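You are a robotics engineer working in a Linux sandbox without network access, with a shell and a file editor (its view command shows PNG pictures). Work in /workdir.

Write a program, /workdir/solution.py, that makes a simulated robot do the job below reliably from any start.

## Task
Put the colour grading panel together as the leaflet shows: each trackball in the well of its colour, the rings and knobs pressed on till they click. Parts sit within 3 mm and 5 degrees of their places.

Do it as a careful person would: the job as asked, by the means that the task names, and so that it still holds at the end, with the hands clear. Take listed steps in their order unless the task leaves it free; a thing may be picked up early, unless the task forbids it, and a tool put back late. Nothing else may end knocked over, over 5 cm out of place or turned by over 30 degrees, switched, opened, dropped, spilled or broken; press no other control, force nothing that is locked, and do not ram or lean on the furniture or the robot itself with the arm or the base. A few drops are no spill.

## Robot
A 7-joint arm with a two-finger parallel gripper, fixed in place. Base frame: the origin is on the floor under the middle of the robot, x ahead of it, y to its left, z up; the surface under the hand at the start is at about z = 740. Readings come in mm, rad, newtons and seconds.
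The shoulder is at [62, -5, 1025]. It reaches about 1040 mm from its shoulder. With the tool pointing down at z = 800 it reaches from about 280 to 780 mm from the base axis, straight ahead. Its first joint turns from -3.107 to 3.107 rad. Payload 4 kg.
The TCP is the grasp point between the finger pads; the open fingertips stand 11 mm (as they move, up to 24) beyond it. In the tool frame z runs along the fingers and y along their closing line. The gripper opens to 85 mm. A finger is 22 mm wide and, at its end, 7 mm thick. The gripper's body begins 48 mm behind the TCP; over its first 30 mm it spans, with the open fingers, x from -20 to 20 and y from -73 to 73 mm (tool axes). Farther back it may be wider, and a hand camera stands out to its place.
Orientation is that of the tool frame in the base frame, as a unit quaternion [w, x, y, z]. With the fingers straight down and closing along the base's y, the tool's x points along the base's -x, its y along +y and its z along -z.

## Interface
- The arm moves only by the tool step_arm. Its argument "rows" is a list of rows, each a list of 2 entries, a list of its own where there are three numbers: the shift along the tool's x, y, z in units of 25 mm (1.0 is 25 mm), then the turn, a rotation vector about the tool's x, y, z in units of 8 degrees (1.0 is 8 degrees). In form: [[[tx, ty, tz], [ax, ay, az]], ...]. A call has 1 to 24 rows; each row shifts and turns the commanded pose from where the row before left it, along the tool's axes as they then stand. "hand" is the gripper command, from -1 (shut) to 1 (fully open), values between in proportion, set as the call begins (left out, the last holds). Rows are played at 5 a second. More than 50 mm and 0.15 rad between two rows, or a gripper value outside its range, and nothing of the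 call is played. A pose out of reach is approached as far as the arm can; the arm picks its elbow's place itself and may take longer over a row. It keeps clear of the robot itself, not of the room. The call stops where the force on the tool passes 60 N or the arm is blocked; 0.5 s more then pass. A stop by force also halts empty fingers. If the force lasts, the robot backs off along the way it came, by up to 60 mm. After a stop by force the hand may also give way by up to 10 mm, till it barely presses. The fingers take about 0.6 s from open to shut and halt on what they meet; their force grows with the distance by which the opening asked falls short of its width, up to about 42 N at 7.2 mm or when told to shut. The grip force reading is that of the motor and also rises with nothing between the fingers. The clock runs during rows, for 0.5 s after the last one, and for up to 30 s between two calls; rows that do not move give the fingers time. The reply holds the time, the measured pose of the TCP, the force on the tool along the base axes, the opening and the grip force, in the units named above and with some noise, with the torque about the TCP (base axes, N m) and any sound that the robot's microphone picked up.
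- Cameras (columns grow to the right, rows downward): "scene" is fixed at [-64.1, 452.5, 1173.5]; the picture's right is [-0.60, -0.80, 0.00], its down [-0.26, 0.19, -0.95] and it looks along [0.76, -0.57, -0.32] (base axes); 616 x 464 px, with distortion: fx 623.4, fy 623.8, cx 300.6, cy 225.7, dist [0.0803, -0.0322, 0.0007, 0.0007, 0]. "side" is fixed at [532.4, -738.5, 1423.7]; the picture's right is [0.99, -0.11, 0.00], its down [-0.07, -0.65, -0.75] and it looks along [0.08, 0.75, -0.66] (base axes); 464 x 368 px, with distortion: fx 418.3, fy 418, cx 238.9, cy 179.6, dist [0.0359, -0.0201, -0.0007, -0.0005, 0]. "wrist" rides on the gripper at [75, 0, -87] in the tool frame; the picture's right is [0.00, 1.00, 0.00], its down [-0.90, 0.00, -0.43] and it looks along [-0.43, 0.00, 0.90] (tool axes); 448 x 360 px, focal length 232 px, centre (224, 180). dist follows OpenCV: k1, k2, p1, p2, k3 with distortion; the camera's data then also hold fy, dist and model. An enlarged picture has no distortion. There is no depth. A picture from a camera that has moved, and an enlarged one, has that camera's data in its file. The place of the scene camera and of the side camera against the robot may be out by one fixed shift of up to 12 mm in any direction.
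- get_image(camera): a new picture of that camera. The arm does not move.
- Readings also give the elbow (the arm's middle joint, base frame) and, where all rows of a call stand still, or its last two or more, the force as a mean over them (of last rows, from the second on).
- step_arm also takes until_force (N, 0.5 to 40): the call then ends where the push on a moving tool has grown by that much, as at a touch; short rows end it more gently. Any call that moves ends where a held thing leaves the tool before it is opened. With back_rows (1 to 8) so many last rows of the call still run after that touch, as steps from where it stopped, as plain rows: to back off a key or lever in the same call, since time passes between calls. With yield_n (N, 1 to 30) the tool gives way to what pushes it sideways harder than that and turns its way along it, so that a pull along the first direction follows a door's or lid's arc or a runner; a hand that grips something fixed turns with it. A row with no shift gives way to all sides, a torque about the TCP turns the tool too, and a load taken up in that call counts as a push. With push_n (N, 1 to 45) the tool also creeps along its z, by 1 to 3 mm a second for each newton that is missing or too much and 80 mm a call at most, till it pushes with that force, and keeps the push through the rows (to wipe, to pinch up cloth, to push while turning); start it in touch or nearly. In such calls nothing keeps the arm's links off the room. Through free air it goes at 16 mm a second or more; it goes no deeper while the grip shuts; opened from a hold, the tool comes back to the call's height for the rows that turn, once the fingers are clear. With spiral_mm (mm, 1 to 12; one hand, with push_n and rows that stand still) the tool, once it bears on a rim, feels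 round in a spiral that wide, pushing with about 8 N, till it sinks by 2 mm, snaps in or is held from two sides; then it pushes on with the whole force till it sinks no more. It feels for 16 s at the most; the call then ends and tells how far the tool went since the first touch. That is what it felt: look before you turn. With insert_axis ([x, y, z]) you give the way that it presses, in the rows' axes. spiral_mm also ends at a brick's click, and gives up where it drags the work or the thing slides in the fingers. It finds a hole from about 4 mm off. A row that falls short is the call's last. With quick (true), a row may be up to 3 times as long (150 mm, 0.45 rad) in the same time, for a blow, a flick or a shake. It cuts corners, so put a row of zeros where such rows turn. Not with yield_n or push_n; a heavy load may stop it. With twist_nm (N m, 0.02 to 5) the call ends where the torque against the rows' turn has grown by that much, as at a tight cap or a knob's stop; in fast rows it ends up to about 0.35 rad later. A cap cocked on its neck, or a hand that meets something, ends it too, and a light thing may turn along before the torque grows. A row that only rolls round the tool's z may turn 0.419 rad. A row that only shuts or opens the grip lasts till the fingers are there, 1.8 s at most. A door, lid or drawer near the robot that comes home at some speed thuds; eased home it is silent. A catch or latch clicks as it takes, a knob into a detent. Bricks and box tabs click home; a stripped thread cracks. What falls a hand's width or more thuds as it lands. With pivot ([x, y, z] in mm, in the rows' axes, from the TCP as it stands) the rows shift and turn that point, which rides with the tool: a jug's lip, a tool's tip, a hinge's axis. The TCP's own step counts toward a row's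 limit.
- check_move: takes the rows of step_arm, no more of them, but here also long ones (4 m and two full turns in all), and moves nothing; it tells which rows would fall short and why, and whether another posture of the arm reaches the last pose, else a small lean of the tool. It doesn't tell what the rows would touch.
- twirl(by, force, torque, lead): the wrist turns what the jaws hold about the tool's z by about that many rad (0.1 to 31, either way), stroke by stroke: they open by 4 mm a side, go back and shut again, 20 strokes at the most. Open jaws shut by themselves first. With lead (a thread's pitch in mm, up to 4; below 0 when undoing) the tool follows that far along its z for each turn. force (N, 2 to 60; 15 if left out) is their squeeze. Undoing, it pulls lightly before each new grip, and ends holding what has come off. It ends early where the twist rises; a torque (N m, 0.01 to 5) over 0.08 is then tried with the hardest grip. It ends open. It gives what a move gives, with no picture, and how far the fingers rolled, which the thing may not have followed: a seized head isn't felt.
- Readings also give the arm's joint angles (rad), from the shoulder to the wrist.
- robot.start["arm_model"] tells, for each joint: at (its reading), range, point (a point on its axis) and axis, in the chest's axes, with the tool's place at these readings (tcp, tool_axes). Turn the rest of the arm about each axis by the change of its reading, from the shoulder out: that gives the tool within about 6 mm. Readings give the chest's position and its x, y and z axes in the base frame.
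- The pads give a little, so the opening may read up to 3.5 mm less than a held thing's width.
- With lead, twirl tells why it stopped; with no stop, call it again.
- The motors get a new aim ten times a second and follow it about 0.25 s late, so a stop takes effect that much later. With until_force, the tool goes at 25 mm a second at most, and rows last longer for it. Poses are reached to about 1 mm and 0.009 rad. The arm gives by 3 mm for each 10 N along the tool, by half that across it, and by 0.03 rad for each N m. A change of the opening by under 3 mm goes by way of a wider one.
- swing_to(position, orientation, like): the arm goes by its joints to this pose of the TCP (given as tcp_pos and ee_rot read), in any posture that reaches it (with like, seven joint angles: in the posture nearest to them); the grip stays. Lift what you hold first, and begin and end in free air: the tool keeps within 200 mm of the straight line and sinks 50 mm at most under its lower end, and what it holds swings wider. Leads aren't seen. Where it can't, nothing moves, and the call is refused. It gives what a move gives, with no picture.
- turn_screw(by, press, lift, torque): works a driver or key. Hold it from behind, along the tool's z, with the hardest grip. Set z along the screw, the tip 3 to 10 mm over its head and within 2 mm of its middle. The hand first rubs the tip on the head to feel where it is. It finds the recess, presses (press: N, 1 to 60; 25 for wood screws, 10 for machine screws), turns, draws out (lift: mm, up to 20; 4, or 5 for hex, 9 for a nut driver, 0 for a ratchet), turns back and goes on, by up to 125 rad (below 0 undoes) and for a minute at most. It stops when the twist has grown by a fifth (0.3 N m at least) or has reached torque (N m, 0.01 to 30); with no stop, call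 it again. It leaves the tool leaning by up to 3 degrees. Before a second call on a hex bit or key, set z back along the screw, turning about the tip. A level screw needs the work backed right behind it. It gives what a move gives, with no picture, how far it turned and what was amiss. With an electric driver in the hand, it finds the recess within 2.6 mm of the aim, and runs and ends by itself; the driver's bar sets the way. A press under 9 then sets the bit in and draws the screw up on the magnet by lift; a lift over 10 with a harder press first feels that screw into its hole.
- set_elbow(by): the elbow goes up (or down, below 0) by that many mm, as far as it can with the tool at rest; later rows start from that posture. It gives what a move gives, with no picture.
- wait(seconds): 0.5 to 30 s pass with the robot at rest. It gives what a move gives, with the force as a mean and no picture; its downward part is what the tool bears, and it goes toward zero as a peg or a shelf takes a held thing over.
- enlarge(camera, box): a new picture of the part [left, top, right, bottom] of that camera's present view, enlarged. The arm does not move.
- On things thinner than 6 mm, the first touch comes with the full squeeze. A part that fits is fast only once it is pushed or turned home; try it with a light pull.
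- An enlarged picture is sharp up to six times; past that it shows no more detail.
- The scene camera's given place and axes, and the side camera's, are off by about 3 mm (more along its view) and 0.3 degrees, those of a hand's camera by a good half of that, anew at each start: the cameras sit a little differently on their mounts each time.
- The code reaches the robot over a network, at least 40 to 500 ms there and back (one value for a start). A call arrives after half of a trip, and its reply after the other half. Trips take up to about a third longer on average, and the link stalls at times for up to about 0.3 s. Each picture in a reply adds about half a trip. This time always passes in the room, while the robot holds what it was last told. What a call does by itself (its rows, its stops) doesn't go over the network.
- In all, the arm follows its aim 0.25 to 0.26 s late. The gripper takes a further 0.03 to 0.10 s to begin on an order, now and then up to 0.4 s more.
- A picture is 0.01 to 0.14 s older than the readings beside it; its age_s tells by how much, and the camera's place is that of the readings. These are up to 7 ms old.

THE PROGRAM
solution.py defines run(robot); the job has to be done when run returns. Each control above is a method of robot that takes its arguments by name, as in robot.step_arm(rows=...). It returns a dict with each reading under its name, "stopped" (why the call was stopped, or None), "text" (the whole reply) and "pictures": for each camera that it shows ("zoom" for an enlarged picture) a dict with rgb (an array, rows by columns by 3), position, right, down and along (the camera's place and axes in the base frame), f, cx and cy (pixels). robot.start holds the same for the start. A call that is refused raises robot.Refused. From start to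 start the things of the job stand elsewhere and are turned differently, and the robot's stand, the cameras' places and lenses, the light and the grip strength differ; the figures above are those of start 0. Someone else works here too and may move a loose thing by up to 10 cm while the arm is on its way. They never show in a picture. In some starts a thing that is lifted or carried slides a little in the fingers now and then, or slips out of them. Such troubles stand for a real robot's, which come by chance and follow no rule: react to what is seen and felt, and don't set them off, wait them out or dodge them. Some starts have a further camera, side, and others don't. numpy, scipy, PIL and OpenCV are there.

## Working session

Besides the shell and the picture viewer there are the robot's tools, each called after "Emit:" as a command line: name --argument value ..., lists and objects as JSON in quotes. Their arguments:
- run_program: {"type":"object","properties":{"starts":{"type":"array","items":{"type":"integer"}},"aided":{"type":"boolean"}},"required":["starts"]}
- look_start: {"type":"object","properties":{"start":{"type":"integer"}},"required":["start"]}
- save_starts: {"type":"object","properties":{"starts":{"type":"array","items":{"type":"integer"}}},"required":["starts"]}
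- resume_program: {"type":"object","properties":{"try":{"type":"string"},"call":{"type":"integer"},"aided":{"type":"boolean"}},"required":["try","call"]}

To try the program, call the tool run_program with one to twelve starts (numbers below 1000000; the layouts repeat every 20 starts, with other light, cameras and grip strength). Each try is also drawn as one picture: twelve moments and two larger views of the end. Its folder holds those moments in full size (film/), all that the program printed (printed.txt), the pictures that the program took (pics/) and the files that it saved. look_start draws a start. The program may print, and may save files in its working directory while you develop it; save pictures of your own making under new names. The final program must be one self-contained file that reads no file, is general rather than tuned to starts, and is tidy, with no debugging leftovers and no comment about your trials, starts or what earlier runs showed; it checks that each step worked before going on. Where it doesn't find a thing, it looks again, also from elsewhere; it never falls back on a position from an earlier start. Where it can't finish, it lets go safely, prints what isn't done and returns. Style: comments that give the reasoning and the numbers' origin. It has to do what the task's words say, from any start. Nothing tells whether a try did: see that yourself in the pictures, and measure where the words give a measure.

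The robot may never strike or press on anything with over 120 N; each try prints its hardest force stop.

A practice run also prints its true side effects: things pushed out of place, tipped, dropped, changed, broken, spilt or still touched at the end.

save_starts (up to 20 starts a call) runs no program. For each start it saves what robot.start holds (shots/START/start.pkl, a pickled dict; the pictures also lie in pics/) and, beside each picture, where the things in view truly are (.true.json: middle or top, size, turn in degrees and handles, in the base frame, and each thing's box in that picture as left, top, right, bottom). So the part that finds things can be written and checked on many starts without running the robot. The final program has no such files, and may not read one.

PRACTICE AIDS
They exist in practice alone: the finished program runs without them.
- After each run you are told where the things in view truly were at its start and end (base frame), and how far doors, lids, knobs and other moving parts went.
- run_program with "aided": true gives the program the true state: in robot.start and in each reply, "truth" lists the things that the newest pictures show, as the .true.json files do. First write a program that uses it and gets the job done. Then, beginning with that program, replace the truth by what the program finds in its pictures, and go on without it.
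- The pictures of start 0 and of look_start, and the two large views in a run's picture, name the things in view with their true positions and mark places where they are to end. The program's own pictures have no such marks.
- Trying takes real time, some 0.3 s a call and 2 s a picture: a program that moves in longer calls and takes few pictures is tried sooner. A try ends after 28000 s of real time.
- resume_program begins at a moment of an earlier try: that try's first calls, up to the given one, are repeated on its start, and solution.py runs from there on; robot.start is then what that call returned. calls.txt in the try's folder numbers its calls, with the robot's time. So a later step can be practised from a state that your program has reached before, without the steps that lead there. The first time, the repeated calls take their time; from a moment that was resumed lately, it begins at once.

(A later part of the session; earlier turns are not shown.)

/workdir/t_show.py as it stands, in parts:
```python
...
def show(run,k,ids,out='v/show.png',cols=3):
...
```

```bash
cd /workdir && sed -n 1230,1620p solution.py
```

```text
        for bearing, reach in itertools.product(ahead + vec(0, 40, -40, 80, -80), (540, 400)):
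            point = vec(*arm.shoulder[:2], TABLE_GUESS) + about_z(bearing) @ vec(reach, 0, 0)
            with suppress(Trouble):
                arm.swing(*self.eye.pose(point, 520, bearing, 10))
                score, panel = spot_panel(self.eye.picture(point, 400))
                if score < 0.3:
                    continue
                self.move_panel(Panel(vec(*panel.origin[:2], first.origin[2]), panel.yaw, first) if first else panel)
                if self.check_panel(self.view(panel.origin, 330, 130), 12):
                    return
        raise Hopeless("the panel is nowhere to be seen")

    def move_panel(self, panel):
        for place in self.places:
            place.pos = panel.world(self.panel.local(place.pos))
        self.panel = panel

    def check_panel(self, picture, doubt):
        """Follow the panel by this picture, for up to about `doubt` mm. False if half its edges are not found."""
        picture.hide([part.skin() for part in self.fitted + ([self.load()] if self.held else [])])
        panel, support = track(self.panel, picture, doubt)
        if support > 0.5:
            self.move_panel(panel)
        return support > 0.5

    def sweep(self, middle, reach, swivel, lean):
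        """Six pictures round `middle`. With a `reach` of 1 they cover the board and a hand's width beyond it."""
        board, bearing = self.panel.board, self.arm.bearing
        across = min((board.yaw, board.yaw + 180), key=lambda yaw: abs(wrap(yaw - bearing(board.origin))))
        for x, y in ((-1, 1), (-1, 0), (-1, -1), (1, -1), (1, 0), (1, 1)):
            point = middle + board.axes @ vec(105 * x, 230 * y, 0) * reach
            yield self.view(point, 380, 145 * reach, wrap(across - bearing(point)) + swivel, lean)

    def survey(self, swivel):
        """Measure the panel and the camera's errors, read the wells' colours and find the parts."""
        # Views turned far against each other tell the camera's errors from the panel's place.
        views = itertools.chain(self.sweep(self.panel.board_middle, 1, swivel, 10), (
            self.view(self.panel.origin, 215, 110, *slant) for slant in ((60, 0), (swivel, 25), (-60, 0))))
        pictures, poses = zip(*((picture, (self.arm.pos, self.arm.axes)) for picture in views))
        self.eye.align(pictures, poses)
        panel, fix, support = calibrate(self.panel, pictures)
        if support < 0.6:
            raise Trouble("the pictures of the panel do not agree")
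        self.panel, self.eye.fix = replace(panel, first=panel), fix
        colours = {"ball": self.panel.colours(pictures), "ring": [""] * 3, "knob": [""] * 4}
        self.places = [Part(kind, self.panel.world(seat + HOME[kind] * UP), colour=colour)
                       for kind in ("ball", "ring", "knob") for seat, colour in zip(SEATS[kind], colours[kind])]
        self.note(pictures, [BOARD_Z])

    def note(self, pictures, levels):
        """Add the parts not yet accounted for that these pictures show."""
        for level, place in itertools.product(levels, {place.name: place for place in self.places}.values()):
            known = self.loose + self.fitted
            missing = sum(p.name == place.name for p in self.places) - sum(p.name == place.name for p in known)
            if missing > 0:
                self.loose += recognise(pictures, self.panel, place.kind, place.colour, missing, known, level)

    def search_near(self, part):
        """Look for a part that has left its place, from straight above and then from the side."""
        count = len(self.loose)
        for swivel, lean, half in ((0, 10, 135), (50, -10, 170)):
            point = vec(*part.pos[:2], self.panel.origin[2] + BOARD_Z)
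            self.note([self.view(point, 330, half, swivel, lean)], [BOARD_Z, 0])
            for found in self.loose[count:]:
                if found.name == part.name:
                    # It keeps its record, so that a troublesome part does not hold up the others.
                    found.failures = part.failures
                    return

    def choose(self, place):
        """The part to fit at this place. If none is known, look again, from elsewhere and farther round."""
        def rank(part):
            # What has fallen on the panel goes first, as it may be in the way of the others; but not for ever.
            later = (np.abs(self.panel.local(part.pos)[:2]) > PANEL).any() or part.failures > 3
            return self.room().threaded(part), later, part.failures, length(part.pos - place.pos)

        board = self.panel.board_middle
        for sweep in ((board, 1, 25, -10), (self.panel.origin, 0.4, 0, 25), (board, 1.4, -25, 10), None):
            parts = [part for part in self.loose if part.name == place.name]
            if parts:
                return min(parts, key=rank)
            if sweep:
                self.note(list(self.sweep(*sweep)), [BOARD_Z, 0])
        raise Hopeless(f"no {place.name} is to be seen")

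    def look_at(self, part):
        """Measure a loose part from close by. It may have been moved since it was last seen."""
        half = SIZE[part.kind][0] + 24
        pictures = [self.eye.picture(part.pos, half)]
        if part.studied and pictures[0].agreement(part.outline(pictures[0].eye), 2) > 0.5:
            return part
        self.loose.remove(part)

        def plausible(seen):
            # Less support will do where the part is expected than where it is searched for.
            return seen if seen.support > CONVINCING[part.kind] - 0.08 and coloured(pictures[0], seen) else None

        seen = plausible(locate(pictures, part, self.panel, 2.5)) or next((
            other for level in (BOARD_Z, 0)
            for other in recognise(pictures, self.panel, part.kind, part.colour, 1, self.loose + self.fitted, level)
        ), None)
        if not seen or seen.kind == "knob" and seen.tilt > 30:
            # Slanting views get round glare, and only they show which end of a fallen knob has the cap.
            guess = seen or part
            slanting = [self.view(guess.pos, 175, half, *slant) for slant in self.eye.slants(guess, 175)]
            pictures = slanting + pictures * bool(seen)
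            # A knob is about as long as it is wide, so a search in one picture may come out a quarter turn off.
            again = max((locate(pictures[i:] + pictures[:i], guess, self.panel, 3) for i in range(len(pictures))),
                        key=lambda other: other.support)
            seen = again if seen and again.support > 0.45 else plausible(again)
        if not seen:
            part.failures += 1
            self.search_near(part)
            raise Trouble(f"the {part.name} is no longer where it was")
        # The arm has moved for the slanting views, so they call for a last glance before the grip, but only once.
        self.loose.append(replace(seen, failures=part.failures, studied=len(pictures) > 1 and not part.studied))
        return self.loose[-1]

    def look_at_load(self):
        """Measure the held part anew: it may have slid or tipped in the fingers."""
        arm, expected = self.arm, self.load()
        picture = self.eye.picture(expected.pos, SIZE[expected.kind][0] + 12)
        tried = [sharpen([picture], search(picture, expected, spread, seed), (3, 3, 3, 0.2))
                 for seed, spread in enumerate([(1, 1, 0.03), (2.5, 2.5, 0.1), (4, 4, 0.25)])]
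        seen = max(tried, key=lambda part: part.support + picture.agreement(part.outline(picture.eye), 1.5))
        if seen.support > 0.3:
            self.held = replace(seen, pos=(seen.pos - arm.pos) @ arm.axes, axis=seen.axis @ arm.axes)

    def is_home(self, place):
        """Whether a picture from here shows the part within the 3 mm and 5 degrees that the job allows."""
        picture = self.eye.picture(place.pos, SIZE[place.kind][0] + 22)
        if place.kind == "ball":
            # The well centres a ball, so it is enough that its colour shows there.
            return coloured(picture, place)
        seen = sharpen([picture], place, (2, 2, 0.3, 0.05))
        return seen.support > 0.45 and length(seen.pos - place.pos) < 3 and seen.tilt < 5

    # ------------------------------------------------------------ handling

    def approach(self, part, place):
        """Plan a grip, go over the part and look again, till it is seen where the plan has it."""
        arm, seen_from_here = self.arm, False
        goal = place.lifted(MEETS["ball"]) if place.kind == "ball" else place
        for _ in range(6):
            room = self.room(part, place)
            if room.threaded(part) and seen_from_here:
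                raise Hopeless(f"a {part.name} is threaded on a closed handle of the board")
            unsure = room.threaded(part) or part.tilt > 50 and not seen_from_here
            plan = None if unsure else plan_for(arm, room, part, goal)
            if plan and plan.grip:
                pose = self.raised(plan.pick.pos + 30 * UP, plan.pick.axes)
                if length(pose[0] - arm.aim) > 4 or length(turn_of(arm.aim_axes.T @ pose[1])) > 0.1:
                    self.travel(*pose, opening=part.width + 2 * plan.grip.slack)
                if seen_from_here and not part.studied:
                    return part, plan
            elif seen_from_here:
                part.failures, part.studied = part.failures + 1, False
                raise (Hopeless if part.failures > 4 else Trouble)(f"there is no safe grip on the {part.name}")
            else:
                self.travel(*self.raised(*self.eye.pose(part.pos, 190, arm.bearing(part.pos), 10)), opening=85)
            seen = self.look_at(part)
            if seen is part and plan and plan.grip:
                return part, plan
            part, seen_from_here = seen, seen.studied or length(seen.pos - part.pos) < 4
        raise Trouble(f"the {part.name} does not keep still")

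    def pick_up(self, part, plan):
        """Lower the fingers round the part, minding any touch, grip it and lift it clear."""
        arm, (_, pos, axes), width = self.arm, plan.pick, part.width
        part.failures += 1
        arm.follow((pos + 42 * UP, axes, 2 * CLOSE), opening=width + 2 * plan.grip.slack)
        self.loose.remove(part)
        if not arm.lower(pos, np.zeros(3), (30, 16, 0), 6) and arm.pos[2] > pos[2] + 3:
            self.search_near(part)
            raise Trouble(f"the fingers met something beside the {part.name}")
        arm.settle(pos)
        arm.grip(0)
        # The opening may read up to 3.5 mm short, as the pads give.
        if abs(arm.opening - width) > 3.5:
            arm.grip(max(arm.opening, width) + 2 * plan.grip.slack)
            self.search_near(part)
            raise Trouble(f"the fingers missed the {part.name}")
        # The pads centre the part between them and square it to their faces.
        self.held = replace(part, pos=(part.pos - arm.pos) @ arm.axes * [1, 0, 1],
                            axis=unit(part.axis @ arm.axes * [1, 0, 1]), studied=False)
        # Lift lightly at first: a part that is caught somewhere must not be torn loose.
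        for move in (plan.slide + UP, 24 * UP) if plan.slide.any() else (6 * UP,):
            if not arm.shift(move, 5, until_force=12):
                self.check_hold()
                self.let_go()
                raise Trouble(f"the {part.name} is caught")

    def bring(self, goal, height):
        """Carry the load till it is `height` over its goal, with a spin that leaves the fingers room."""
        # If the part has slid up in the fingers, the pose for a goal a little higher has to do.
        for spare in (0, 3, 6):
            _, pos, axes = stance(self.arm, self.room(goal), Grip(0, self.held, 4), goal.lifted(spare))
            if pos is not None:
                return self.travel(pos + (height - spare) * UP, axes)
        raise Trouble(f"the {self.held.name} sits too badly in the fingers")

    def bring_to_seat(self, place, height):
        """Carry the load over its place, then measure both the panel and the load from there."""
        self.bring(place, height)
        if not self.check_panel(self.eye.picture(self.panel.origin, 150), 5):
            raise Trouble("the panel is no longer where it was")
        self.look_at_load()

    def let_go(self):
        """Open just enough to clear the part, so as not to brush its neighbours, and rise."""
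        part = self.load()
        self.arm.grip(part.width + 9)
        self.held = None
        self.loose.append(part)
        self.rise()
        return part

    def set_down(self, goal):
        """Lower the load till it touches the board, and let it settle there."""
        self.bring(goal, 10)
        self.arm.shift(-14 * UP, 2, until_force=2.5)
        self.check_hold()
        part = self.let_go()
        part.axis = part.settled().axis
        part.pos[2] = self.panel.origin[2] + BOARD_Z + part.depth

    def drop_in(self, place):
        """Lower the held ball till the fingertips touch the collar, and let it drop the rest of the way."""
        release = place.lifted(MEETS["ball"])
        self.bring_to_seat(release, 8)
        self.arm.lower(release.pos, self.held.pos, (2, -10), 3)
        self.check_hold()
        self.arm.shift(0.5 * UP, 1)
        part = self.let_go()
        if not self.is_home(place):
            raise Trouble(f"the {part.name} is not in its well")
        return part

    def seat(self, place, push):
        """Push the held ring or knob onto its seat: by sight first, and by feel if that misses. True if it is down."""
        arm, meets = self.arm, MEETS[place.kind]

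        def height():
            self.check_hold()
            return self.load().pos[2] - place.pos[2]

        def down():
            # The catch takes from about 3 mm over home; a part on its seat's rim stands 2.5 mm higher at least.
            return height() < (4 if arm.caught else 2)

        self.bring_to_seat(place, 26)
        if self.load().tilt > 6:
            self.bring_to_seat(place, 26)
        # Turn the hand till the part is level, then come down in stages and push 6 mm past home.
        arm.caught, axes = False, tilt_to(self.load().axis).T @ arm.aim_axes
        arm.follow((place.pos + (meets + 11) * UP - axes @ self.held.pos, axes, 5), until_force=6)
        arm.lower(place.pos, self.held.pos, (meets + 6, meets + 2, -6), 9)
        if height() > meets + 5:
            raise Trouble(f"something is in the way of the {place.name}")
        if not down():
            arm.shift(2.5 * UP, 2)
            if not arm.caught:
                arm.feel(push)
        if down():
            return True
        arm.shift((meets + 8 - height()) * UP, 3, until_force=10)
        return False

    def press_top(self, place):
        """Press a seated part with the fingertips: shut on a knob's cap, or astride the ball on a ring."""
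        arm, opening = self.arm, 40 if place.kind == "ring" else 0
        # With the hand leaning, the fingertips' lower edge bears on the part's middle line.
        top, edge = place.pos + SIZE[place.kind][1] * UP, vec(-11, 0, tip_reach(opening))
        poses = [(top + 25 * UP - axes @ edge, axes) for lean in (10, 20, 30)
                 for axes in [attitude(arm.bearing(top), lean)]]
        self.travel(*max(poses, key=lambda pose: min(arm.ease(*pose), 0.7)), opening=opening)
        arm.lower(top, edge, (14, 7, -8), 14)
        self.rise()

    def press_on(self, place):
        """Press the held ring or knob on till it clicks, and let it go."""
        arm = self.arm
        # A catch takes about 4 N; the harder pushes are for a part that has jammed askew.
        if not any(self.seat(place, push) for push in (12, 16, 22)):
            raise Trouble(f"the {place.name} does not go on")
        # The pads draw back as they open, which could undo the catch. So 4 N of push stay on meanwhile;
        # the arm gives 0.3 mm per newton.
        arm.shift(0.3 * (arm.reply["force"][2] - 4) * UP, 2)
        part = self.let_go()
        if not arm.caught:
            self.press_top(place)
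        if not arm.caught:
            raise Trouble(f"the {place.name} did not click")
        return part

    def put_aside(self):
        """Set the load down on a free spot, upright if that can be done, or else where the hand is."""
        load = self.load()
        for axis, spot in itertools.product((UP, load.axis), self.room().free_spots(load.pos)):
            try:
                return self.set_down(load.stood(spot, axis))
            except Trouble:
                if not self.held:
                    return
        self.arm.shift((self.panel.origin[2] + TABLE_Z - self.load().pos[2]) * UP, 5, until_force=2.5)
        self.let_go()

    def recover(self):
        """Get the hand empty and into free air; make sure of the panel's place and of what has fallen on it."""
        if self.held:
            self.put_aside()
        self.rise()
        picture = self.view(self.panel.origin, 330, 130)
        self.note([picture], [0])
        if not self.check_panel(picture, 12):
            self.find_panel()

    def fit(self, place):
        """Get one part to its place. A fallen knob may take four goes even if none fails; twelve are allowed."""
        upset = False
        for _ in range(12):
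            try:
                if upset:
                    self.recover()
                upset = True
                part = self.choose(place)
                # A ball that slipped out over its own well is home already.
                if place.kind != "ball" or length(part.pos - place.pos) > 3:
                    part, plan = self.approach(part, place)
                    self.pick_up(part, plan)
                    if length((plan.goal.pos - place.pos)[:2]) > 1:
                        self.set_down(plan.goal)
                        upset = False
                        continue
                    part = self.drop_in(place) if place.kind == "ball" else self.press_on(place)
                self.loose.remove(part)
                self.fitted.append(place)
                return
            except Hopeless as trouble:
                print(f"Giving up: {trouble}.")
                break
            except Trouble as trouble:
                print(f"Trying again: {trouble}.")
        if self.held:
            self.put_aside()

    def inspect(self):
        """Look at every fitted part with the hand clear; what two views leave in doubt does not count."""
        # The microphone does not tell which catch has come undone, so then all are pressed once more.
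        for place in self.fitted:
            if self.arm.popped and place.kind != "ball":
                self.press_top(place)
        doubtful = self.fitted
        for swivel, lean in ((0, 10), (40, -10)):
            if doubtful:
                self.check_panel(self.view(self.panel.origin, 300, 130, swivel, lean), 5)
                doubtful = [place for place in doubtful if not self.is_home(place)]
        self.fitted = [place for place in self.fitted if place not in doubtful]

    def assemble(self):
        """Balls, then rings, then knobs, as on the leaflet."""
        for swivel in (0, 20, -20):
            self.find_panel()
            try:
                self.survey(swivel)
                break
            except Trouble as trouble:
                print(f"Looking again: {trouble}.")
        for place in self.places:
            # A ring would shut its ball out, so it goes only on a well that is filled.
            if place.kind != "ring" or any(length(part.pos - place.pos) < 5 for part in self.fitted):
                self.fit(place)
        self.inspect()


def run(robot):
    job = Job(robot)
    try:
        job.assemble()
    except Trouble as trouble:
        print(f"Stopping: {trouble}.")
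    left = [place.name for place in job.places if place not in job.fitted] if job.places else ["all parts"]
    print(f"Not done: {', '.join(left)}." if left else "The panel is together.")
```

Emit:
run_program --starts '[120,121,122,123,124,125,126,127,128,129]'

```text
start 120: the program ran to its end; ended at 421 s after 229 calls; force stops 0; side effects: none; picture: runs/029_start120/film.png
truly, at the start (base frame, mm): blue trackball middle [568.0, 109.0, 769.0], turned 110.0 degrees; green trackball middle [698.0, 237.0, 769.0], turned -142.0 degrees; red trackball middle [521.0, -52.0, 769.0], turned -128.0 degrees; trackball ring middle [551.0, -179.0, 758.0], turned -67.0 degrees; trackball ring middle [691.0, -311.0, 758.0], turned 149.0 degrees; trackball ring middle [507.0, -316.0, 754.0], turned -115.0 degrees; panel knob middle [765.0, -183.0, 760.0], turned -8.0 degrees; panel knob middle [623.0, -290.0, 760.0], turned -120.0 degrees; panel knob middle [481.0, 112.0, 750.0], turned 90.0 degrees; panel knob middle [517.0, 164.0, 760.0], turned -140.0 degrees; panel parts board middle [640.0, -20.0, 761.0], turned -90.0 degrees; grading panel middle [685.0, -20.0, 771.0], turned -90.0 degrees
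truly, at the end (base frame, mm): blue trackball middle [655.0, 65.0, 784.0], turned 110.0 degrees; green trackball middle [655.0, -20.0, 784.0], turned -131.0 degrees; red trackball middle [655.0, -105.0, 784.0], turned -128.0 degrees; trackball ring middle [655.0, 65.0, 786.0], turned -37.0 degrees; trackball ring middle [691.0, -311.0, 758.0], turned 149.0 degrees; trackball ring middle [655.0, -20.0, 786.0], turned -135.0 degrees; panel knob middle [727.0, 15.0, 790.0], turned 22.0 degrees; panel knob middle [727.0, -55.0, 790.0], turned -31.0 degrees; panel knob middle [727.0, -125.0, 790.0], turned -90.0 degrees; panel knob middle [727.0, 85.0, 790.0], turned -150.0 degrees; grading panel middle [685.0, -20.0, 771.0], turned -90.0 degrees; panel parts board middle [640.0, -20.0, 761.0], turned -90.0 degrees; grading panel leaflet middle [971.0, -116.0, 873.0], turned -84.0 degrees
Giving up: a ring is threaded on a closed handle of the board.
Not done: ring.

start 121: the program ran to its end; ended at 390 s after 225 calls; force stops 0; side effects: none; picture: runs/029_start121/film.png
truly, at the start (base frame, mm): blue trackball middle [679.0, 203.0, 769.0], turned 20.0 degrees; green trackball middle [585.0, 291.0, 769.0], turned 157.0 degrees; red trackball middle [717.0, 292.0, 769.0], turned 7.0 degrees; trackball ring middle [558.0, -266.0, 758.0], turned -127.0 degrees; trackball ring middle [528.0, -141.0, 758.0], turned -65.0 degrees; trackball ring middle [709.0, -212.0, 758.0], turned -174.0 degrees; panel knob middle [648.0, -191.0, 760.0], turned -30.0 degrees; panel knob middle [800.0, 27.0, 749.0], turned 112.0 degrees; panel knob middle [481.0, -17.0, 749.0], turned 10.0 degrees; panel knob middle [474.0, -212.0, 749.0], turned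 13.0 degrees; panel parts board middle [640.0, 30.0, 761.0], turned -90.0 degrees; grading panel middle [685.0, 30.0, 771.0], turned -90.0 degrees
truly, at the end (base frame, mm): blue trackball middle [655.0, 115.0, 784.0], turned -21.0 degrees; green trackball middle [655.0, 30.0, 784.0], turned 126.0 degrees; red trackball middle [655.0, -55.0, 784.0], turned -24.0 degrees; trackball ring middle [655.0, -55.0, 786.0], turned -108.0 degrees; trackball ring middle [655.0, 115.0, 786.0], turned -36.0 degrees; trackball ring middle [655.0, 30.0, 786.0], turned -164.0 degrees; panel knob middle [727.0, -5.0, 790.0], turned -10.0 degrees; panel knob middle [727.0, 135.0, 790.0], turned 121.0 degrees; panel knob middle [727.0, 65.0, 790.0], turned 19.0 degrees; panel knob middle [727.0, -75.0, 790.0], turned 24.0 degrees; grading panel middle [685.0, 30.0, 771.0], turned -90.0 degrees; panel parts board middle [640.0, 30.0, 761.0], turned -90.0 degrees; grading panel leaflet middle [968.0, 93.0, 873.0], turned -85.0 degrees
The panel is together.

start 122: the program ran to its end; ended at 388 s after 215 calls; force stops 0; side effects: none; picture: runs/029_start122/film.png
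truly, at the start (base frame, mm): blue trackball middle [223.0, 529.0, 758.0], turned 6.0 degrees; green trackball middle [291.0, 627.0, 769.0], turned 134.0 degrees; red trackball middle [568.0, 433.0, 758.0], turned -102.0 degrees; trackball ring middle [287.0, 210.0, 758.0], turned 148.0 degrees; trackball ring middle [496.0, 82.0, 758.0], turned -100.0 degrees; trackball ring middle [267.0, 77.0, 755.0], turned -106.0 degrees; panel knob middle [360.0, 636.0, 760.0], turned -174.0 degrees; panel knob middle [523.0, 549.0, 760.0], turned -32.0 degrees; panel knob middle [311.0, 288.0, 760.0], turned -87.0 degrees; panel knob middle [296.0, 514.0, 760.0], turned -43.0 degrees; grading panel middle [435.0, 380.0, 771.0], turned -90.0 degrees; panel parts board middle [390.0, 380.0, 761.0], turned -90.0 degrees
truly, at the end (base frame, mm): blue trackball middle [405.0, 465.0, 784.0], turned 45.0 degrees; green trackball middle [405.0, 380.0, 784.0], turned 114.0 degrees; red trackball middle [405.0, 295.0, 784.0], turned 147.0 degrees; trackball ring middle [405.0, 465.0, 786.0], turned 157.0 degrees; trackball ring middle [405.0, 380.0, 786.0], turned -60.0 degrees; trackball ring middle [405.0, 295.0, 786.0], turned -87.0 degrees; panel knob middle [477.0, 275.0, 790.0], turned 145.0 degrees; panel knob middle [477.0, 485.0, 790.0], turned -32.0 degrees; panel knob middle [477.0, 345.0, 790.0], turned -98.0 degrees; panel knob middle [477.0, 415.0, 790.0], turned -62.0 degrees; grading panel middle [435.0, 380.0, 771.0], turned -90.0 degrees; panel parts board middle [390.0, 380.0, 761.0], turned -90.0 degrees; grading panel leaflet middle [724.0, 442.0, 873.0], turned -95.0 degrees
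The panel is together.

start 123: the program ran to its end; ended at 451 s after 296 calls; force stops 0; side effects: none; picture: runs/029_start123/film.png
truly, at the start (base frame, mm): blue trackball middle [431.0, 170.0, 769.0], turned 107.0 degrees; green trackball middle [369.0, -16.0, 758.0], turned -118.0 degrees; red trackball middle [463.0, 23.0, 769.0], turned 10.0 degrees; trackball ring middle [667.0, -336.0, 758.0], turned -3.0 degrees; trackball ring middle [410.0, -241.0, 758.0], turned 88.0 degrees; trackball ring middle [541.0, -372.0, 757.0], turned -16.0 degrees; panel knob middle [698.0, -34.0, 749.0], turned -87.0 degrees; panel knob middle [429.0, -351.0, 760.0], turned -126.0 degrees; panel knob middle [549.0, 95.0, 760.0], turned -91.0 degrees; panel knob middle [598.0, -390.0, 750.0], turned -5.0 degrees; grading panel middle [585.0, -70.0, 771.0], turned -90.0 degrees; panel parts board middle [540.0, -70.0, 761.0], turned -90.0 degrees
truly, at the end (base frame, mm): blue trackball middle [555.0, 15.0, 784.0], turned 87.0 degrees; green trackball middle [556.0, -70.0, 784.0], turned -128.0 degrees; red trackball middle [555.0, -154.0, 784.0], turned -8.0 degrees; trackball ring middle [555.0, -70.0, 786.0], turned 57.0 degrees; trackball ring middle [555.0, 15.0, 786.0], turned 118.0 degrees; trackball ring middle [555.0, -155.0, 786.0], turned 53.0 degrees; panel knob middle [627.0, 35.0, 790.0], turned -67.0 degrees; panel knob middle [627.0, -35.0, 790.0], turned -74.0 degrees; panel knob middle [627.0, -175.0, 790.0], turned 19.0 degrees; panel knob middle [627.0, -105.0, 790.0], turned 10.0 degrees; grading panel middle [585.0, -70.0, 771.0], turned -90.0 degrees; panel parts board middle [540.0, -70.0, 761.0], turned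 -90.0 degrees; grading panel leaflet middle [887.0, -114.0, 873.0], turned -90.0 degrees
Trying again: the knob sits too badly in the fingers.
The panel is together.

start 124: the program ran to its end; ended at 400 s after 243 calls; force stops 0; side effects: none; picture: runs/029_start124/film.png
truly, at the start (base frame, mm): blue trackball middle [777.0, 161.0, 769.0], turned -161.0 degrees; green trackball middle [569.0, 154.0, 769.0], turned -44.0 degrees; red trackball middle [475.0, 129.0, 758.0], turned -34.0 degrees; trackball ring middle [519.0, -206.0, 758.0], turned 133.0 degrees; trackball ring middle [647.0, -281.0, 758.0], turned -154.0 degrees; trackball ring middle [537.0, -92.0, 758.0], turned 156.0 degrees; panel knob middle [547.0, 213.0, 760.0], turned 42.0 degrees; panel knob middle [486.0, 37.0, 750.0], turned 94.0 degrees; panel knob middle [554.0, -298.0, 760.0], turned 170.0 degrees; panel knob middle [481.0, -295.0, 749.0], turned -23.0 degrees; panel parts board middle [640.0, -20.0, 761.0], turned -90.0 degrees; grading panel middle [685.0, -20.0, 771.0], turned -90.0 degrees
truly, at the end (base frame, mm): blue trackball middle [656.0, 66.0, 784.0], turned -149.0 degrees; green trackball middle [655.0, -20.0, 784.0], turned -64.0 degrees; red trackball middle [655.0, -105.0, 784.0], turned -55.0 degrees; trackball ring middle [655.0, -20.0, 786.0], turned 153.0 degrees; trackball ring middle [655.0, -105.0, 786.0], turned -74.0 degrees; trackball ring middle [655.0, 65.0, 786.0], turned 177.0 degrees; panel knob middle [727.0, 85.0, 790.0], turned 117.0 degrees; panel knob middle [727.0, -125.0, 790.0], turned -100.0 degrees; panel knob middle [727.0, 15.0, 790.0], turned -160.0 degrees; panel knob middle [727.0, -55.0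, 790.0], turned -23.0 degrees; grading panel middle [685.0, -20.0, 771.0], turned -90.0 degrees; panel parts board middle [640.0, -20.0, 761.0], turned -90.0 degrees; grading panel leaflet middle [957.0, -35.0, 873.0], turned -82.0 degrees
The panel is together.

start 125: the program ran to its end; ended at 386 s after 224 calls; force stops 0; side effects: none; picture: runs/029_start125/film.png
truly, at the start (base frame, mm): blue trackball middle [636.0, 166.0, 769.0], turned -103.0 degrees; green trackball middle [422.0, 87.0, 769.0], turned -18.0 degrees; red trackball middle [510.0, 197.0, 769.0], turned -116.0 degrees; trackball ring middle [384.0, -296.0, 754.0], turned 103.0 degrees; trackball ring middle [647.0, -283.0, 758.0], turned 52.0 degrees; trackball ring middle [534.0, -377.0, 756.0], turned -37.0 degrees; panel knob middle [410.0, 38.0, 760.0], turned 167.0 degrees; panel knob middle [375.0, -96.0, 749.0], turned 178.0 degrees; panel knob middle [449.0, -214.0, 760.0], turned 130.0 degrees; panel knob middle [602.0, -358.0, 760.0], turned -113.0 degrees; grading panel middle [585.0, -70.0, 771.0], turned -90.0 degrees; panel parts board middle [540.0, -70.0, 761.0], turned -90.0 degrees
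truly, at the end (base frame, mm): blue trackball middle [555.0, 15.0, 784.0], turned -123.0 degrees; green trackball middle [555.0, -70.0, 784.0], turned -47.0 degrees; red trackball middle [555.0, -155.0, 784.0], turned 134.0 degrees; trackball ring middle [555.0, -70.0, 786.0], turned 123.0 degrees; trackball ring middle [555.0, 15.0, 786.0], turned 82.0 degrees; trackball ring middle [555.0, -155.0, 786.0], turned 32.0 degrees; panel knob middle [627.0, 35.0, 790.0], turned 156.0 degrees; panel knob middle [627.0, -105.0, 790.0], turned -172.0 degrees; panel knob middle [627.0, -35.0, 790.0], turned 160.0 degrees; panel knob middle [627.0, -175.0, 790.0], turned -113.0 degrees; grading panel middle [585.0, -70.0, 771.0], turned -90.0 degrees; panel parts board middle [540.0, -70.0, 761.0], turned -90.0 degrees; grading panel leaflet middle [888.0, -129.0, 873.0], turned -90.0 degrees
The panel is together.

start 126: the program ran to its end; ended at 332 s after 221 calls; force stops 0; side effects: none; picture: runs/029_start126/film.png
truly, at the start (base frame, mm): blue trackball middle [375.0, 152.0, 758.0], turned -17.0 degrees; green trackball middle [375.0, 23.0, 758.0], turned 45.0 degrees; red trackball middle [540.0, 235.0, 769.0], turned -172.0 degrees; trackball ring middle [403.0, -91.0, 758.0], turned 176.0 degrees; trackball ring middle [489.0, -266.0, 758.0], turned 45.0 degrees; trackball ring middle [582.0, -195.0, 758.0], turned -18.0 degrees; panel knob middle [486.0, -130.0, 760.0], turned 94.0 degrees; panel knob middle [613.0, 319.0, 760.0], turned -126.0 degrees; panel knob middle [440.0, 140.0, 760.0], turned -68.0 degrees; panel knob middle [574.0, -288.0, 750.0], turned 179.0 degrees; grading panel middle [585.0, 30.0, 771.0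], turned -90.0 degrees; panel parts board middle [540.0, 30.0, 761.0], turned -90.0 degrees
truly, at the end (base frame, mm): blue trackball middle [554.0, 115.0, 784.0], turned -17.0 degrees; green trackball middle [555.0, 30.0, 784.0], turned 35.0 degrees; red trackball middle [555.0, -55.0, 784.0], turned 148.0 degrees; trackball ring middle [555.0, 115.0, 786.0], turned -164.0 degrees; trackball ring middle [489.0, -266.0, 758.0], turned 45.0 degrees; trackball ring middle [555.0, 30.0, 786.0], turned 2.0 degrees; panel knob middle [627.0, -5.0, 790.0], turned 94.0 degrees; panel knob middle [627.0, 135.0, 790.0], turned -145.0 degrees; panel knob middle [627.0, 65.0, 790.0], turned -78.0 degrees; panel knob middle [627.0, -75.0, 790.0], turned 135.0 degrees; grading panel middle [585.0, 30.0, 771.0], turned -90.0 degrees; panel parts board middle [540.0, 30.0, 761.0], turned -90.0 degrees; grading panel leaflet middle [878.0, -52.0, 873.0], turned -99.0 degrees
Giving up: a ring is threaded on a closed handle of the board.
Not done: ring.

start 127: the program ran to its end; ended at 326 s after 227 calls; force stops 0; side effects: none; picture: runs/029_start127/film.png
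truly, at the start (base frame, mm): blue trackball middle [470.0, -40.0, 769.0], turned 158.0 degrees; green trackball middle [510.0, -107.0, 769.0], turned 92.0 degrees; red trackball middle [763.0, -212.0, 758.0], turned -46.0 degrees; trackball ring middle [434.0, -138.0, 754.0], turned -17.0 degrees; trackball ring middle [465.0, -416.0, 756.0], turned -20.0 degrees; trackball ring middle [580.0, -377.0, 758.0], turned -91.0 degrees; panel knob middle [524.0, -58.0, 760.0], turned 44.0 degrees; panel knob middle [746.0, 31.0, 749.0], turned -56.0 degrees; panel knob middle [528.0, 153.0, 760.0], turned 109.0 degrees; panel knob middle [511.0, -288.0, 760.0], turned -29.0 degrees; panel parts board middle [590.0, -120.0, 761.0], turned -90.0 degrees; grading panel middle [635.0, -120.0, 771.0], turned -90.0 degrees
truly, at the end (base frame, mm): blue trackball middle [605.0, -35.0, 784.0], turned 163.0 degrees; green trackball middle [605.0, -120.0, 784.0], turned 103.0 degrees; red trackball middle [605.0, -205.0, 784.0], turned -87.0 degrees; trackball ring middle [605.0, -35.0, 786.0], turned 25.0 degrees; trackball ring middle [605.0, -205.0, 786.0], turned 52.0 degrees; trackball ring middle [605.0, -120.0, 786.0], turned -22.0 degrees; panel knob middle [677.0, -85.0, 790.0], turned 44.0 degrees; panel knob middle [677.0, -15.0, 790.0], turned -56.0 degrees; panel knob middle [677.0, -225.0, 790.0], turned 68.0 degrees; panel knob middle [677.0, -155.0, 790.0], turned -9.0 degrees; grading panel middle [635.0, -120.0, 771.0], turned -90.0 degrees; panel parts board middle [590.0, -120.0, 761.0], turned -90.0 degrees; grading panel leaflet middle [926.0, -109.0, 873.0], turned -93.0 degrees
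The panel is together.

start 128: the program ran to its end; ended at 310 s after 212 calls; force stops 0; side effects: none; picture: runs/029_start128/film.png
truly, at the start (base frame, mm): blue trackball middle [713.0, 221.0, 769.0], turned -24.0 degrees; green trackball middle [483.0, 91.0, 769.0], turned 176.0 degrees; red trackball middle [710.0, 150.0, 769.0], turned -129.0 degrees; trackball ring middle [621.0, -272.0, 758.0], turned -94.0 degrees; trackball ring middle [680.0, -378.0, 755.0], turned 93.0 degrees; trackball ring middle [546.0, -369.0, 758.0], turned 117.0 degrees; panel knob middle [653.0, 228.0, 760.0], turned 85.0 degrees; panel knob middle [454.0, 47.0, 760.0], turned -71.0 degrees; panel knob middle [518.0, -59.0, 760.0], turned 157.0 degrees; panel knob middle [560.0, -245.0, 760.0], turned -154.0 degrees
truly, at the end (base frame, mm): blue trackball middle [604.0, 15.0, 784.0], turned -26.0 degrees; green trackball middle [606.0, -70.0, 784.0], turned 156.0 degrees; red trackball middle [605.0, -155.0, 784.0], turned -139.0 degrees; trackball ring middle [605.0, 15.0, 786.0], turned -64.0 degrees; trackball ring middle [605.0, -70.0, 786.0], turned 153.0 degrees; trackball ring middle [546.0, -369.0, 758.0], turned 117.0 degrees; panel knob middle [677.0, -175.0, 790.0], turned 45.0 degrees; panel knob middle [677.0, -35.0, 790.0], turned -81.0 degrees; panel knob middle [677.0, 35.0, 790.0], turned 167.0 degrees; panel knob middle [677.0, -105.0, 790.0], turned -134.0 degrees; grading panel middle [635.0, -70.0, 771.0], turned -90.0 degrees; panel parts board middle [590.0, -70.0, 761.0], turned -90.0 degrees; grading panel leaflet middle [896.0, -104.0, 873.0], turned -82.0 degrees
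Giving up: a ring is threaded on a closed handle of the board.
Not done: ring.

start 129: the program ran to its end; ended at 336 s after 230 calls; force stops 0; side effects: none; picture: runs/029_start129/film.png
truly, at the start (base frame, mm): blue trackball middle [471.0, 310.0, 769.0], turned -172.0 degrees; green trackball middle [533.0, 284.0, 769.0], turned -54.0 degrees; red trackball middle [701.0, 272.0, 758.0], turned 65.0 degrees; trackball ring middle [416.0, -174.0, 758.0], turned 3.0 degrees; trackball ring middle [540.0, -180.0, 758.0], turned 90.0 degrees; trackball ring middle [631.0, -226.0, 758.0], turned -61.0 degrees; panel knob middle [655.0, 201.0, 760.0], turned 33.0 degrees; panel knob middle [450.0, 101.0, 760.0], turned 94.0 degrees; panel knob middle [713.0, 195.0, 749.0], turned 152.0 degrees; panel knob middle [727.0, 76.0, 749.0], turned -47.0 degrees; panel parts board middle [540.0, 30.0, 761.0], turned -90.0 degrees; grading panel middle [585.0, 30.0, 771.0], turned -90.0 degrees
truly, at the end (base frame, mm): blue trackball middle [554.0, 116.0, 784.0], turned 159.0 degrees; green trackball middle [555.0, 30.0, 784.0], turned -123.0 degrees; red trackball middle [555.0, -54.0, 784.0], turned 24.0 degrees; trackball ring middle [555.0, 30.0, 786.0], turned 34.0 degrees; trackball ring middle [555.0, 115.0, 786.0], turned 120.0 degrees; trackball ring middle [555.0, -55.0, 786.0], turned -51.0 degrees; panel knob middle [627.0, 135.0, 790.0], turned 44.0 degrees; panel knob middle [627.0, -5.0, 790.0], turned 74.0 degrees; panel knob middle [627.0, -75.0, 790.0], turned 162.0 degrees; panel knob middle [627.0, 65.0, 790.0], turned -57.0 degrees; grading panel middle [585.0, 30.0, 771.0], turned -90.0 degrees; panel parts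 board middle [540.0, 30.0, 761.0], turned -90.0 degrees; grading panel leaflet middle [876.0, 14.0, 873.0], turned -89.0 degrees
The panel is together.
```

```bash
cd /workdir && cp solution.py v/final_029.py && cat runs/005_start0/log.txt | cut -c1-200 | head -50; echo ----; cat runs/007_start0/log.txt | cut -c1-200 | tail -40; python -c "
from PIL import Image
fs=['runs/006_start0/handle.png','runs/005_start0/h0.png','runs/005_start0/h1.png','runs/005_start0/closed.png','runs/005_start0/closed2.png','runs/005_start0/side2.png']
w,h=560,450
M=Image.new('RGB',(w*3,h*2))
for k,f in enumerate(fs): M.paste(Image.open(f).convert('RGB').resize((w,h)),((k%3)*w,(k//3)*h))
M.save('v/show.png')
"
```

```text
go 600 0 900 2.4 [600.3, 4.0, 900.6] [0.23 0.11 0.11] F [-0.5, 0.2, -0.5] M [-0.05, 0.0, 0.0] w 85.4 0.0 None {}
still 3.6 [599.9, 3.3, 900.1] [0. 0. 0.] F [0.4, -0.4, -0.3] M [0.02, 0.0, -0.03] w 85.4 0.0 None {}
still 4.9 [599.9, 3.3, 900.1] [0. 0. 0.] F [0.3, -0.2, 0.0] M [-0.02, 0.02, 0.02] w 85.4 0.1 None {}
still 6.2 [599.9, 3.3, 900.1] [0. 0. 0.] F [-0.3, 0.9, -1.4] M [-0.02, -0.01, -0.03] w 85.4 0.1 None {}
again 7.2 [599.5, -1.3, 900.3] [0. 0. 0.] F [-0.2, -1.3, -0.2] M [0.0, -0.02, 0.02] w 85.4 0.1 None {}
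again 8.2 [600.4, -0.3, 899.2] [0.   0.   0.11] F [-0.6, -0.9, 0.2] M [0.0, -0.02, 0.01] w 85.4 0.0 None {}
again 9.4 [601.3, -1.1, 900.9] [0. 0. 0.] F [0.1, -0.2, 0.4] M [0.0, -0.02, 0.01] w 85.4 0.0 None {}
+0.5y 10.5 [601.2, -1.1, 900.8] [0. 0. 0.] F [-0.1, -0.1, 0.0] M [0.03, 0.01, -0.01] w 85.4 0.0 None {}
+0.5y 11.6 [601.2, -1.0, 900.9] [0. 0. 0.] F [0.4, -1.2, 0.2] M [0.0, 0.01, -0.04] w 85.4 0.1 None {}
+0.5y 12.7 [600.4, -0.4, 900.5] [0.   0.   0.11] F [-0.2, 0.6, 1.0] M [0.0, 0.01, -0.02] w 85.4 0.1 None {}
+0.5y 13.8 [600.1, 1.0, 900.6] [0.   0.   0.11] F [0.8, 0.3, 0.4] M [0.02, 0.03, 0.03] w 85.4 0.1 None {}
far 17.6 [674.5, -250.7, 867.5] [-0.23 -0.11 -0.23] F [-0.8, -0.6, -0.3] M [0.01, -0.02, -0.04] w 85.4 0.0 None {}
time_s: 17.6
tcp_pos: [674.5, -250.7, 867.5]
ee_rot: [0.001, 0.002, 1.0, -0.002]
force: [-0.8, -0.6, -0.3]
moment: [0.01, -0.02, -0.04]
gripper_width: 85.4
grip_force: 0.0
joint angles: [-0.689, 1.426, -1.787, 0.763, 1.63, 1.824, 3.058]
elbow: [369.5, -276.4, 1092.5]
out of reach, approached as far as the arm can: row 8 (row 8: joint 7 at its end (1 is at the shoulder); short by 25.0 mm and 0.0 rad)
joints allow a turn about the tool's z of: [6.109, 0.0]
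chest position: [-0.1, 0.0, 1024.7]
chest axes: [[1.0, 0.0, 0.0], [0.0, 1.0, 0.0], [0.0, 0.0, 1.0]]
far 18.7 [674.9, -252.3, 866.3] [-0.11 -0.11 -0.23] F [0.5, -0.4, -0.1] M [-0.01, -0.02, 0.0] w 85.4 0.0 None {}
far 22.0 [687.8, -310.5, 851.8] [  0.12   0.12 -50.31] F [1.0, -0.4, 0.6] M [0.02, 0.0, -0.01] w 85.4 0.0 None {}
time_s: 22.0
tcp_pos: [687.8, -310.5, 851.8]
ee_rot: [-0.001, 0.425, 0.905, 0.001]
force: [1.0, -0.4, 0.6]
moment: [0.02, 0.0, -0.01]
gripper_width: 85.4
grip_force: 0.0
joint angles: [-0.635, 1.424, -1.73, 0.452, 1.648, 1.775, 2.442]
elbow: [387.0, -255.5, 1093.5]
joints allow a turn about the tool's z of: [5.411, -0.524]
chest position: [-0.1, 0.0, 1024.7]
chest axes: [[1.0, 0.0, 0.0], [0.0, 1.0, 0.0], [0.0, 0.0, 1.0]]
closed 25.4 [663.1, -309.0, 849.5] [ 0.   -0.34 -7.68] F [-0.5, -1.5, 0.4] M [-0.01, 0.0, -0.05] w 0.1 33.3 None {}
closed 26.5 [662.3, -309.5, 849.4] [-0.11 -0.34 -7.22] F [-0.1, 0.2, 0.6] M [0.09, -0.01, 0.01] w 0.1 33.7 None {}
handle 28.5 [660.3, -309.4, 838.7] [-0.11 -0.23 -6.65] F [-0.7, 0.0, 1.1] M [-0.03, 0.01, -0.02] w 0.1 33.3 None {}
time_s: 28.5
tcp_pos: [660.3, -309.4, 838.7]
ee_rot: [0.002, 0.058, 0.998, -0.001]
force: [-0.7, 0.0, 1.1]
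moment: [-0.03, 0.01, -0.02]
gripper_width: 0.1
grip_force: 33.3
joint angles: [-0.768, 1.438, -1.686, 0.723, 1.571, 1.742, 3.061]
----
 34.7 [688.7, -310.2, 837.6] err [-2.3  0.8 -0.4] [-0.2 -0.   0.2] F [0.4, -0.3, -1.6] M [0.0, -0.06, 0.0] w 85.4 0.2  
 38.1 [689.7, -311.1, 838.1] err [-1.3 -0.1  0.1] [-0.3 -0.1  0.2] F [-0.5, 0.3, 0.0] M [-0.02, -0.02, 0.0] w 85.4 0.1  
 41.6 [690.6, -310.0, 837.9] err [-0.4  1.  -0.1] [ 0.  -0.1  0.1] F [0.3, -0.4, -0.7] M [-0.01, 0.0, -0.02] w 85.4 0.1  
at ring 48.0 [690.4, -310.8, 771.0] err [-0.6  0.2 -1. ] [ 0.1 -0.2 -0.1] F [-0.4, 0.2, -0.2] M [-0.01, 0.02, 0.01] w 74.1 0.0  
grip 49.8 [690.5, -310.5, 771.2] err [-0.5  0.5 -0.8] [ 0.1 -0.2 -0.1] F [0.2, -0.8, -1.0] M [0.01, 0.04, -0.01] w 57.5 41.6  {'mean force': [-0.08, -0.06, 0.33]}
('trackball ring', [691.0, -311.0, 758.0], 0, [751.0, 765.0])
lift 51.4 [690.2, -310.6, 773.4] err [-0.8  0.4 -1.6] [ 0.1 -0.2 -0.1] F [0.6, 0.4, -0.1] M [0.02, 0.0, 0.01] w 57.5 41.7  
pull 53.2 [693.1, -312.1, 773.9] err [0. 0. 0.] [ 0.2  0.1 -0.2] F [-0.6, -0.3, -0.3] M [-0.01, 0.03, 0.02] w 57.5 41.7 stopped in row 4: the force on the tool changed by as much as was aske {'stopped
('trackball ring', [693.0, -312.0, 760.0], 1, [753.0, 767.0])
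up 56.3 [692.6, -312.3, 786.0] err [0. 0. 0.] [ 0.1 -0.1  0.2] F [-3.3, 1.6, -3.5] M [0.02, -0.01, -0.01] w 57.5 41.1 stopped in row 9: the force on the tool changed by as much as was aske {'stopped i
('trackball ring', [692.0, -312.0, 771.0], 18, [753.0, 790.0])
```

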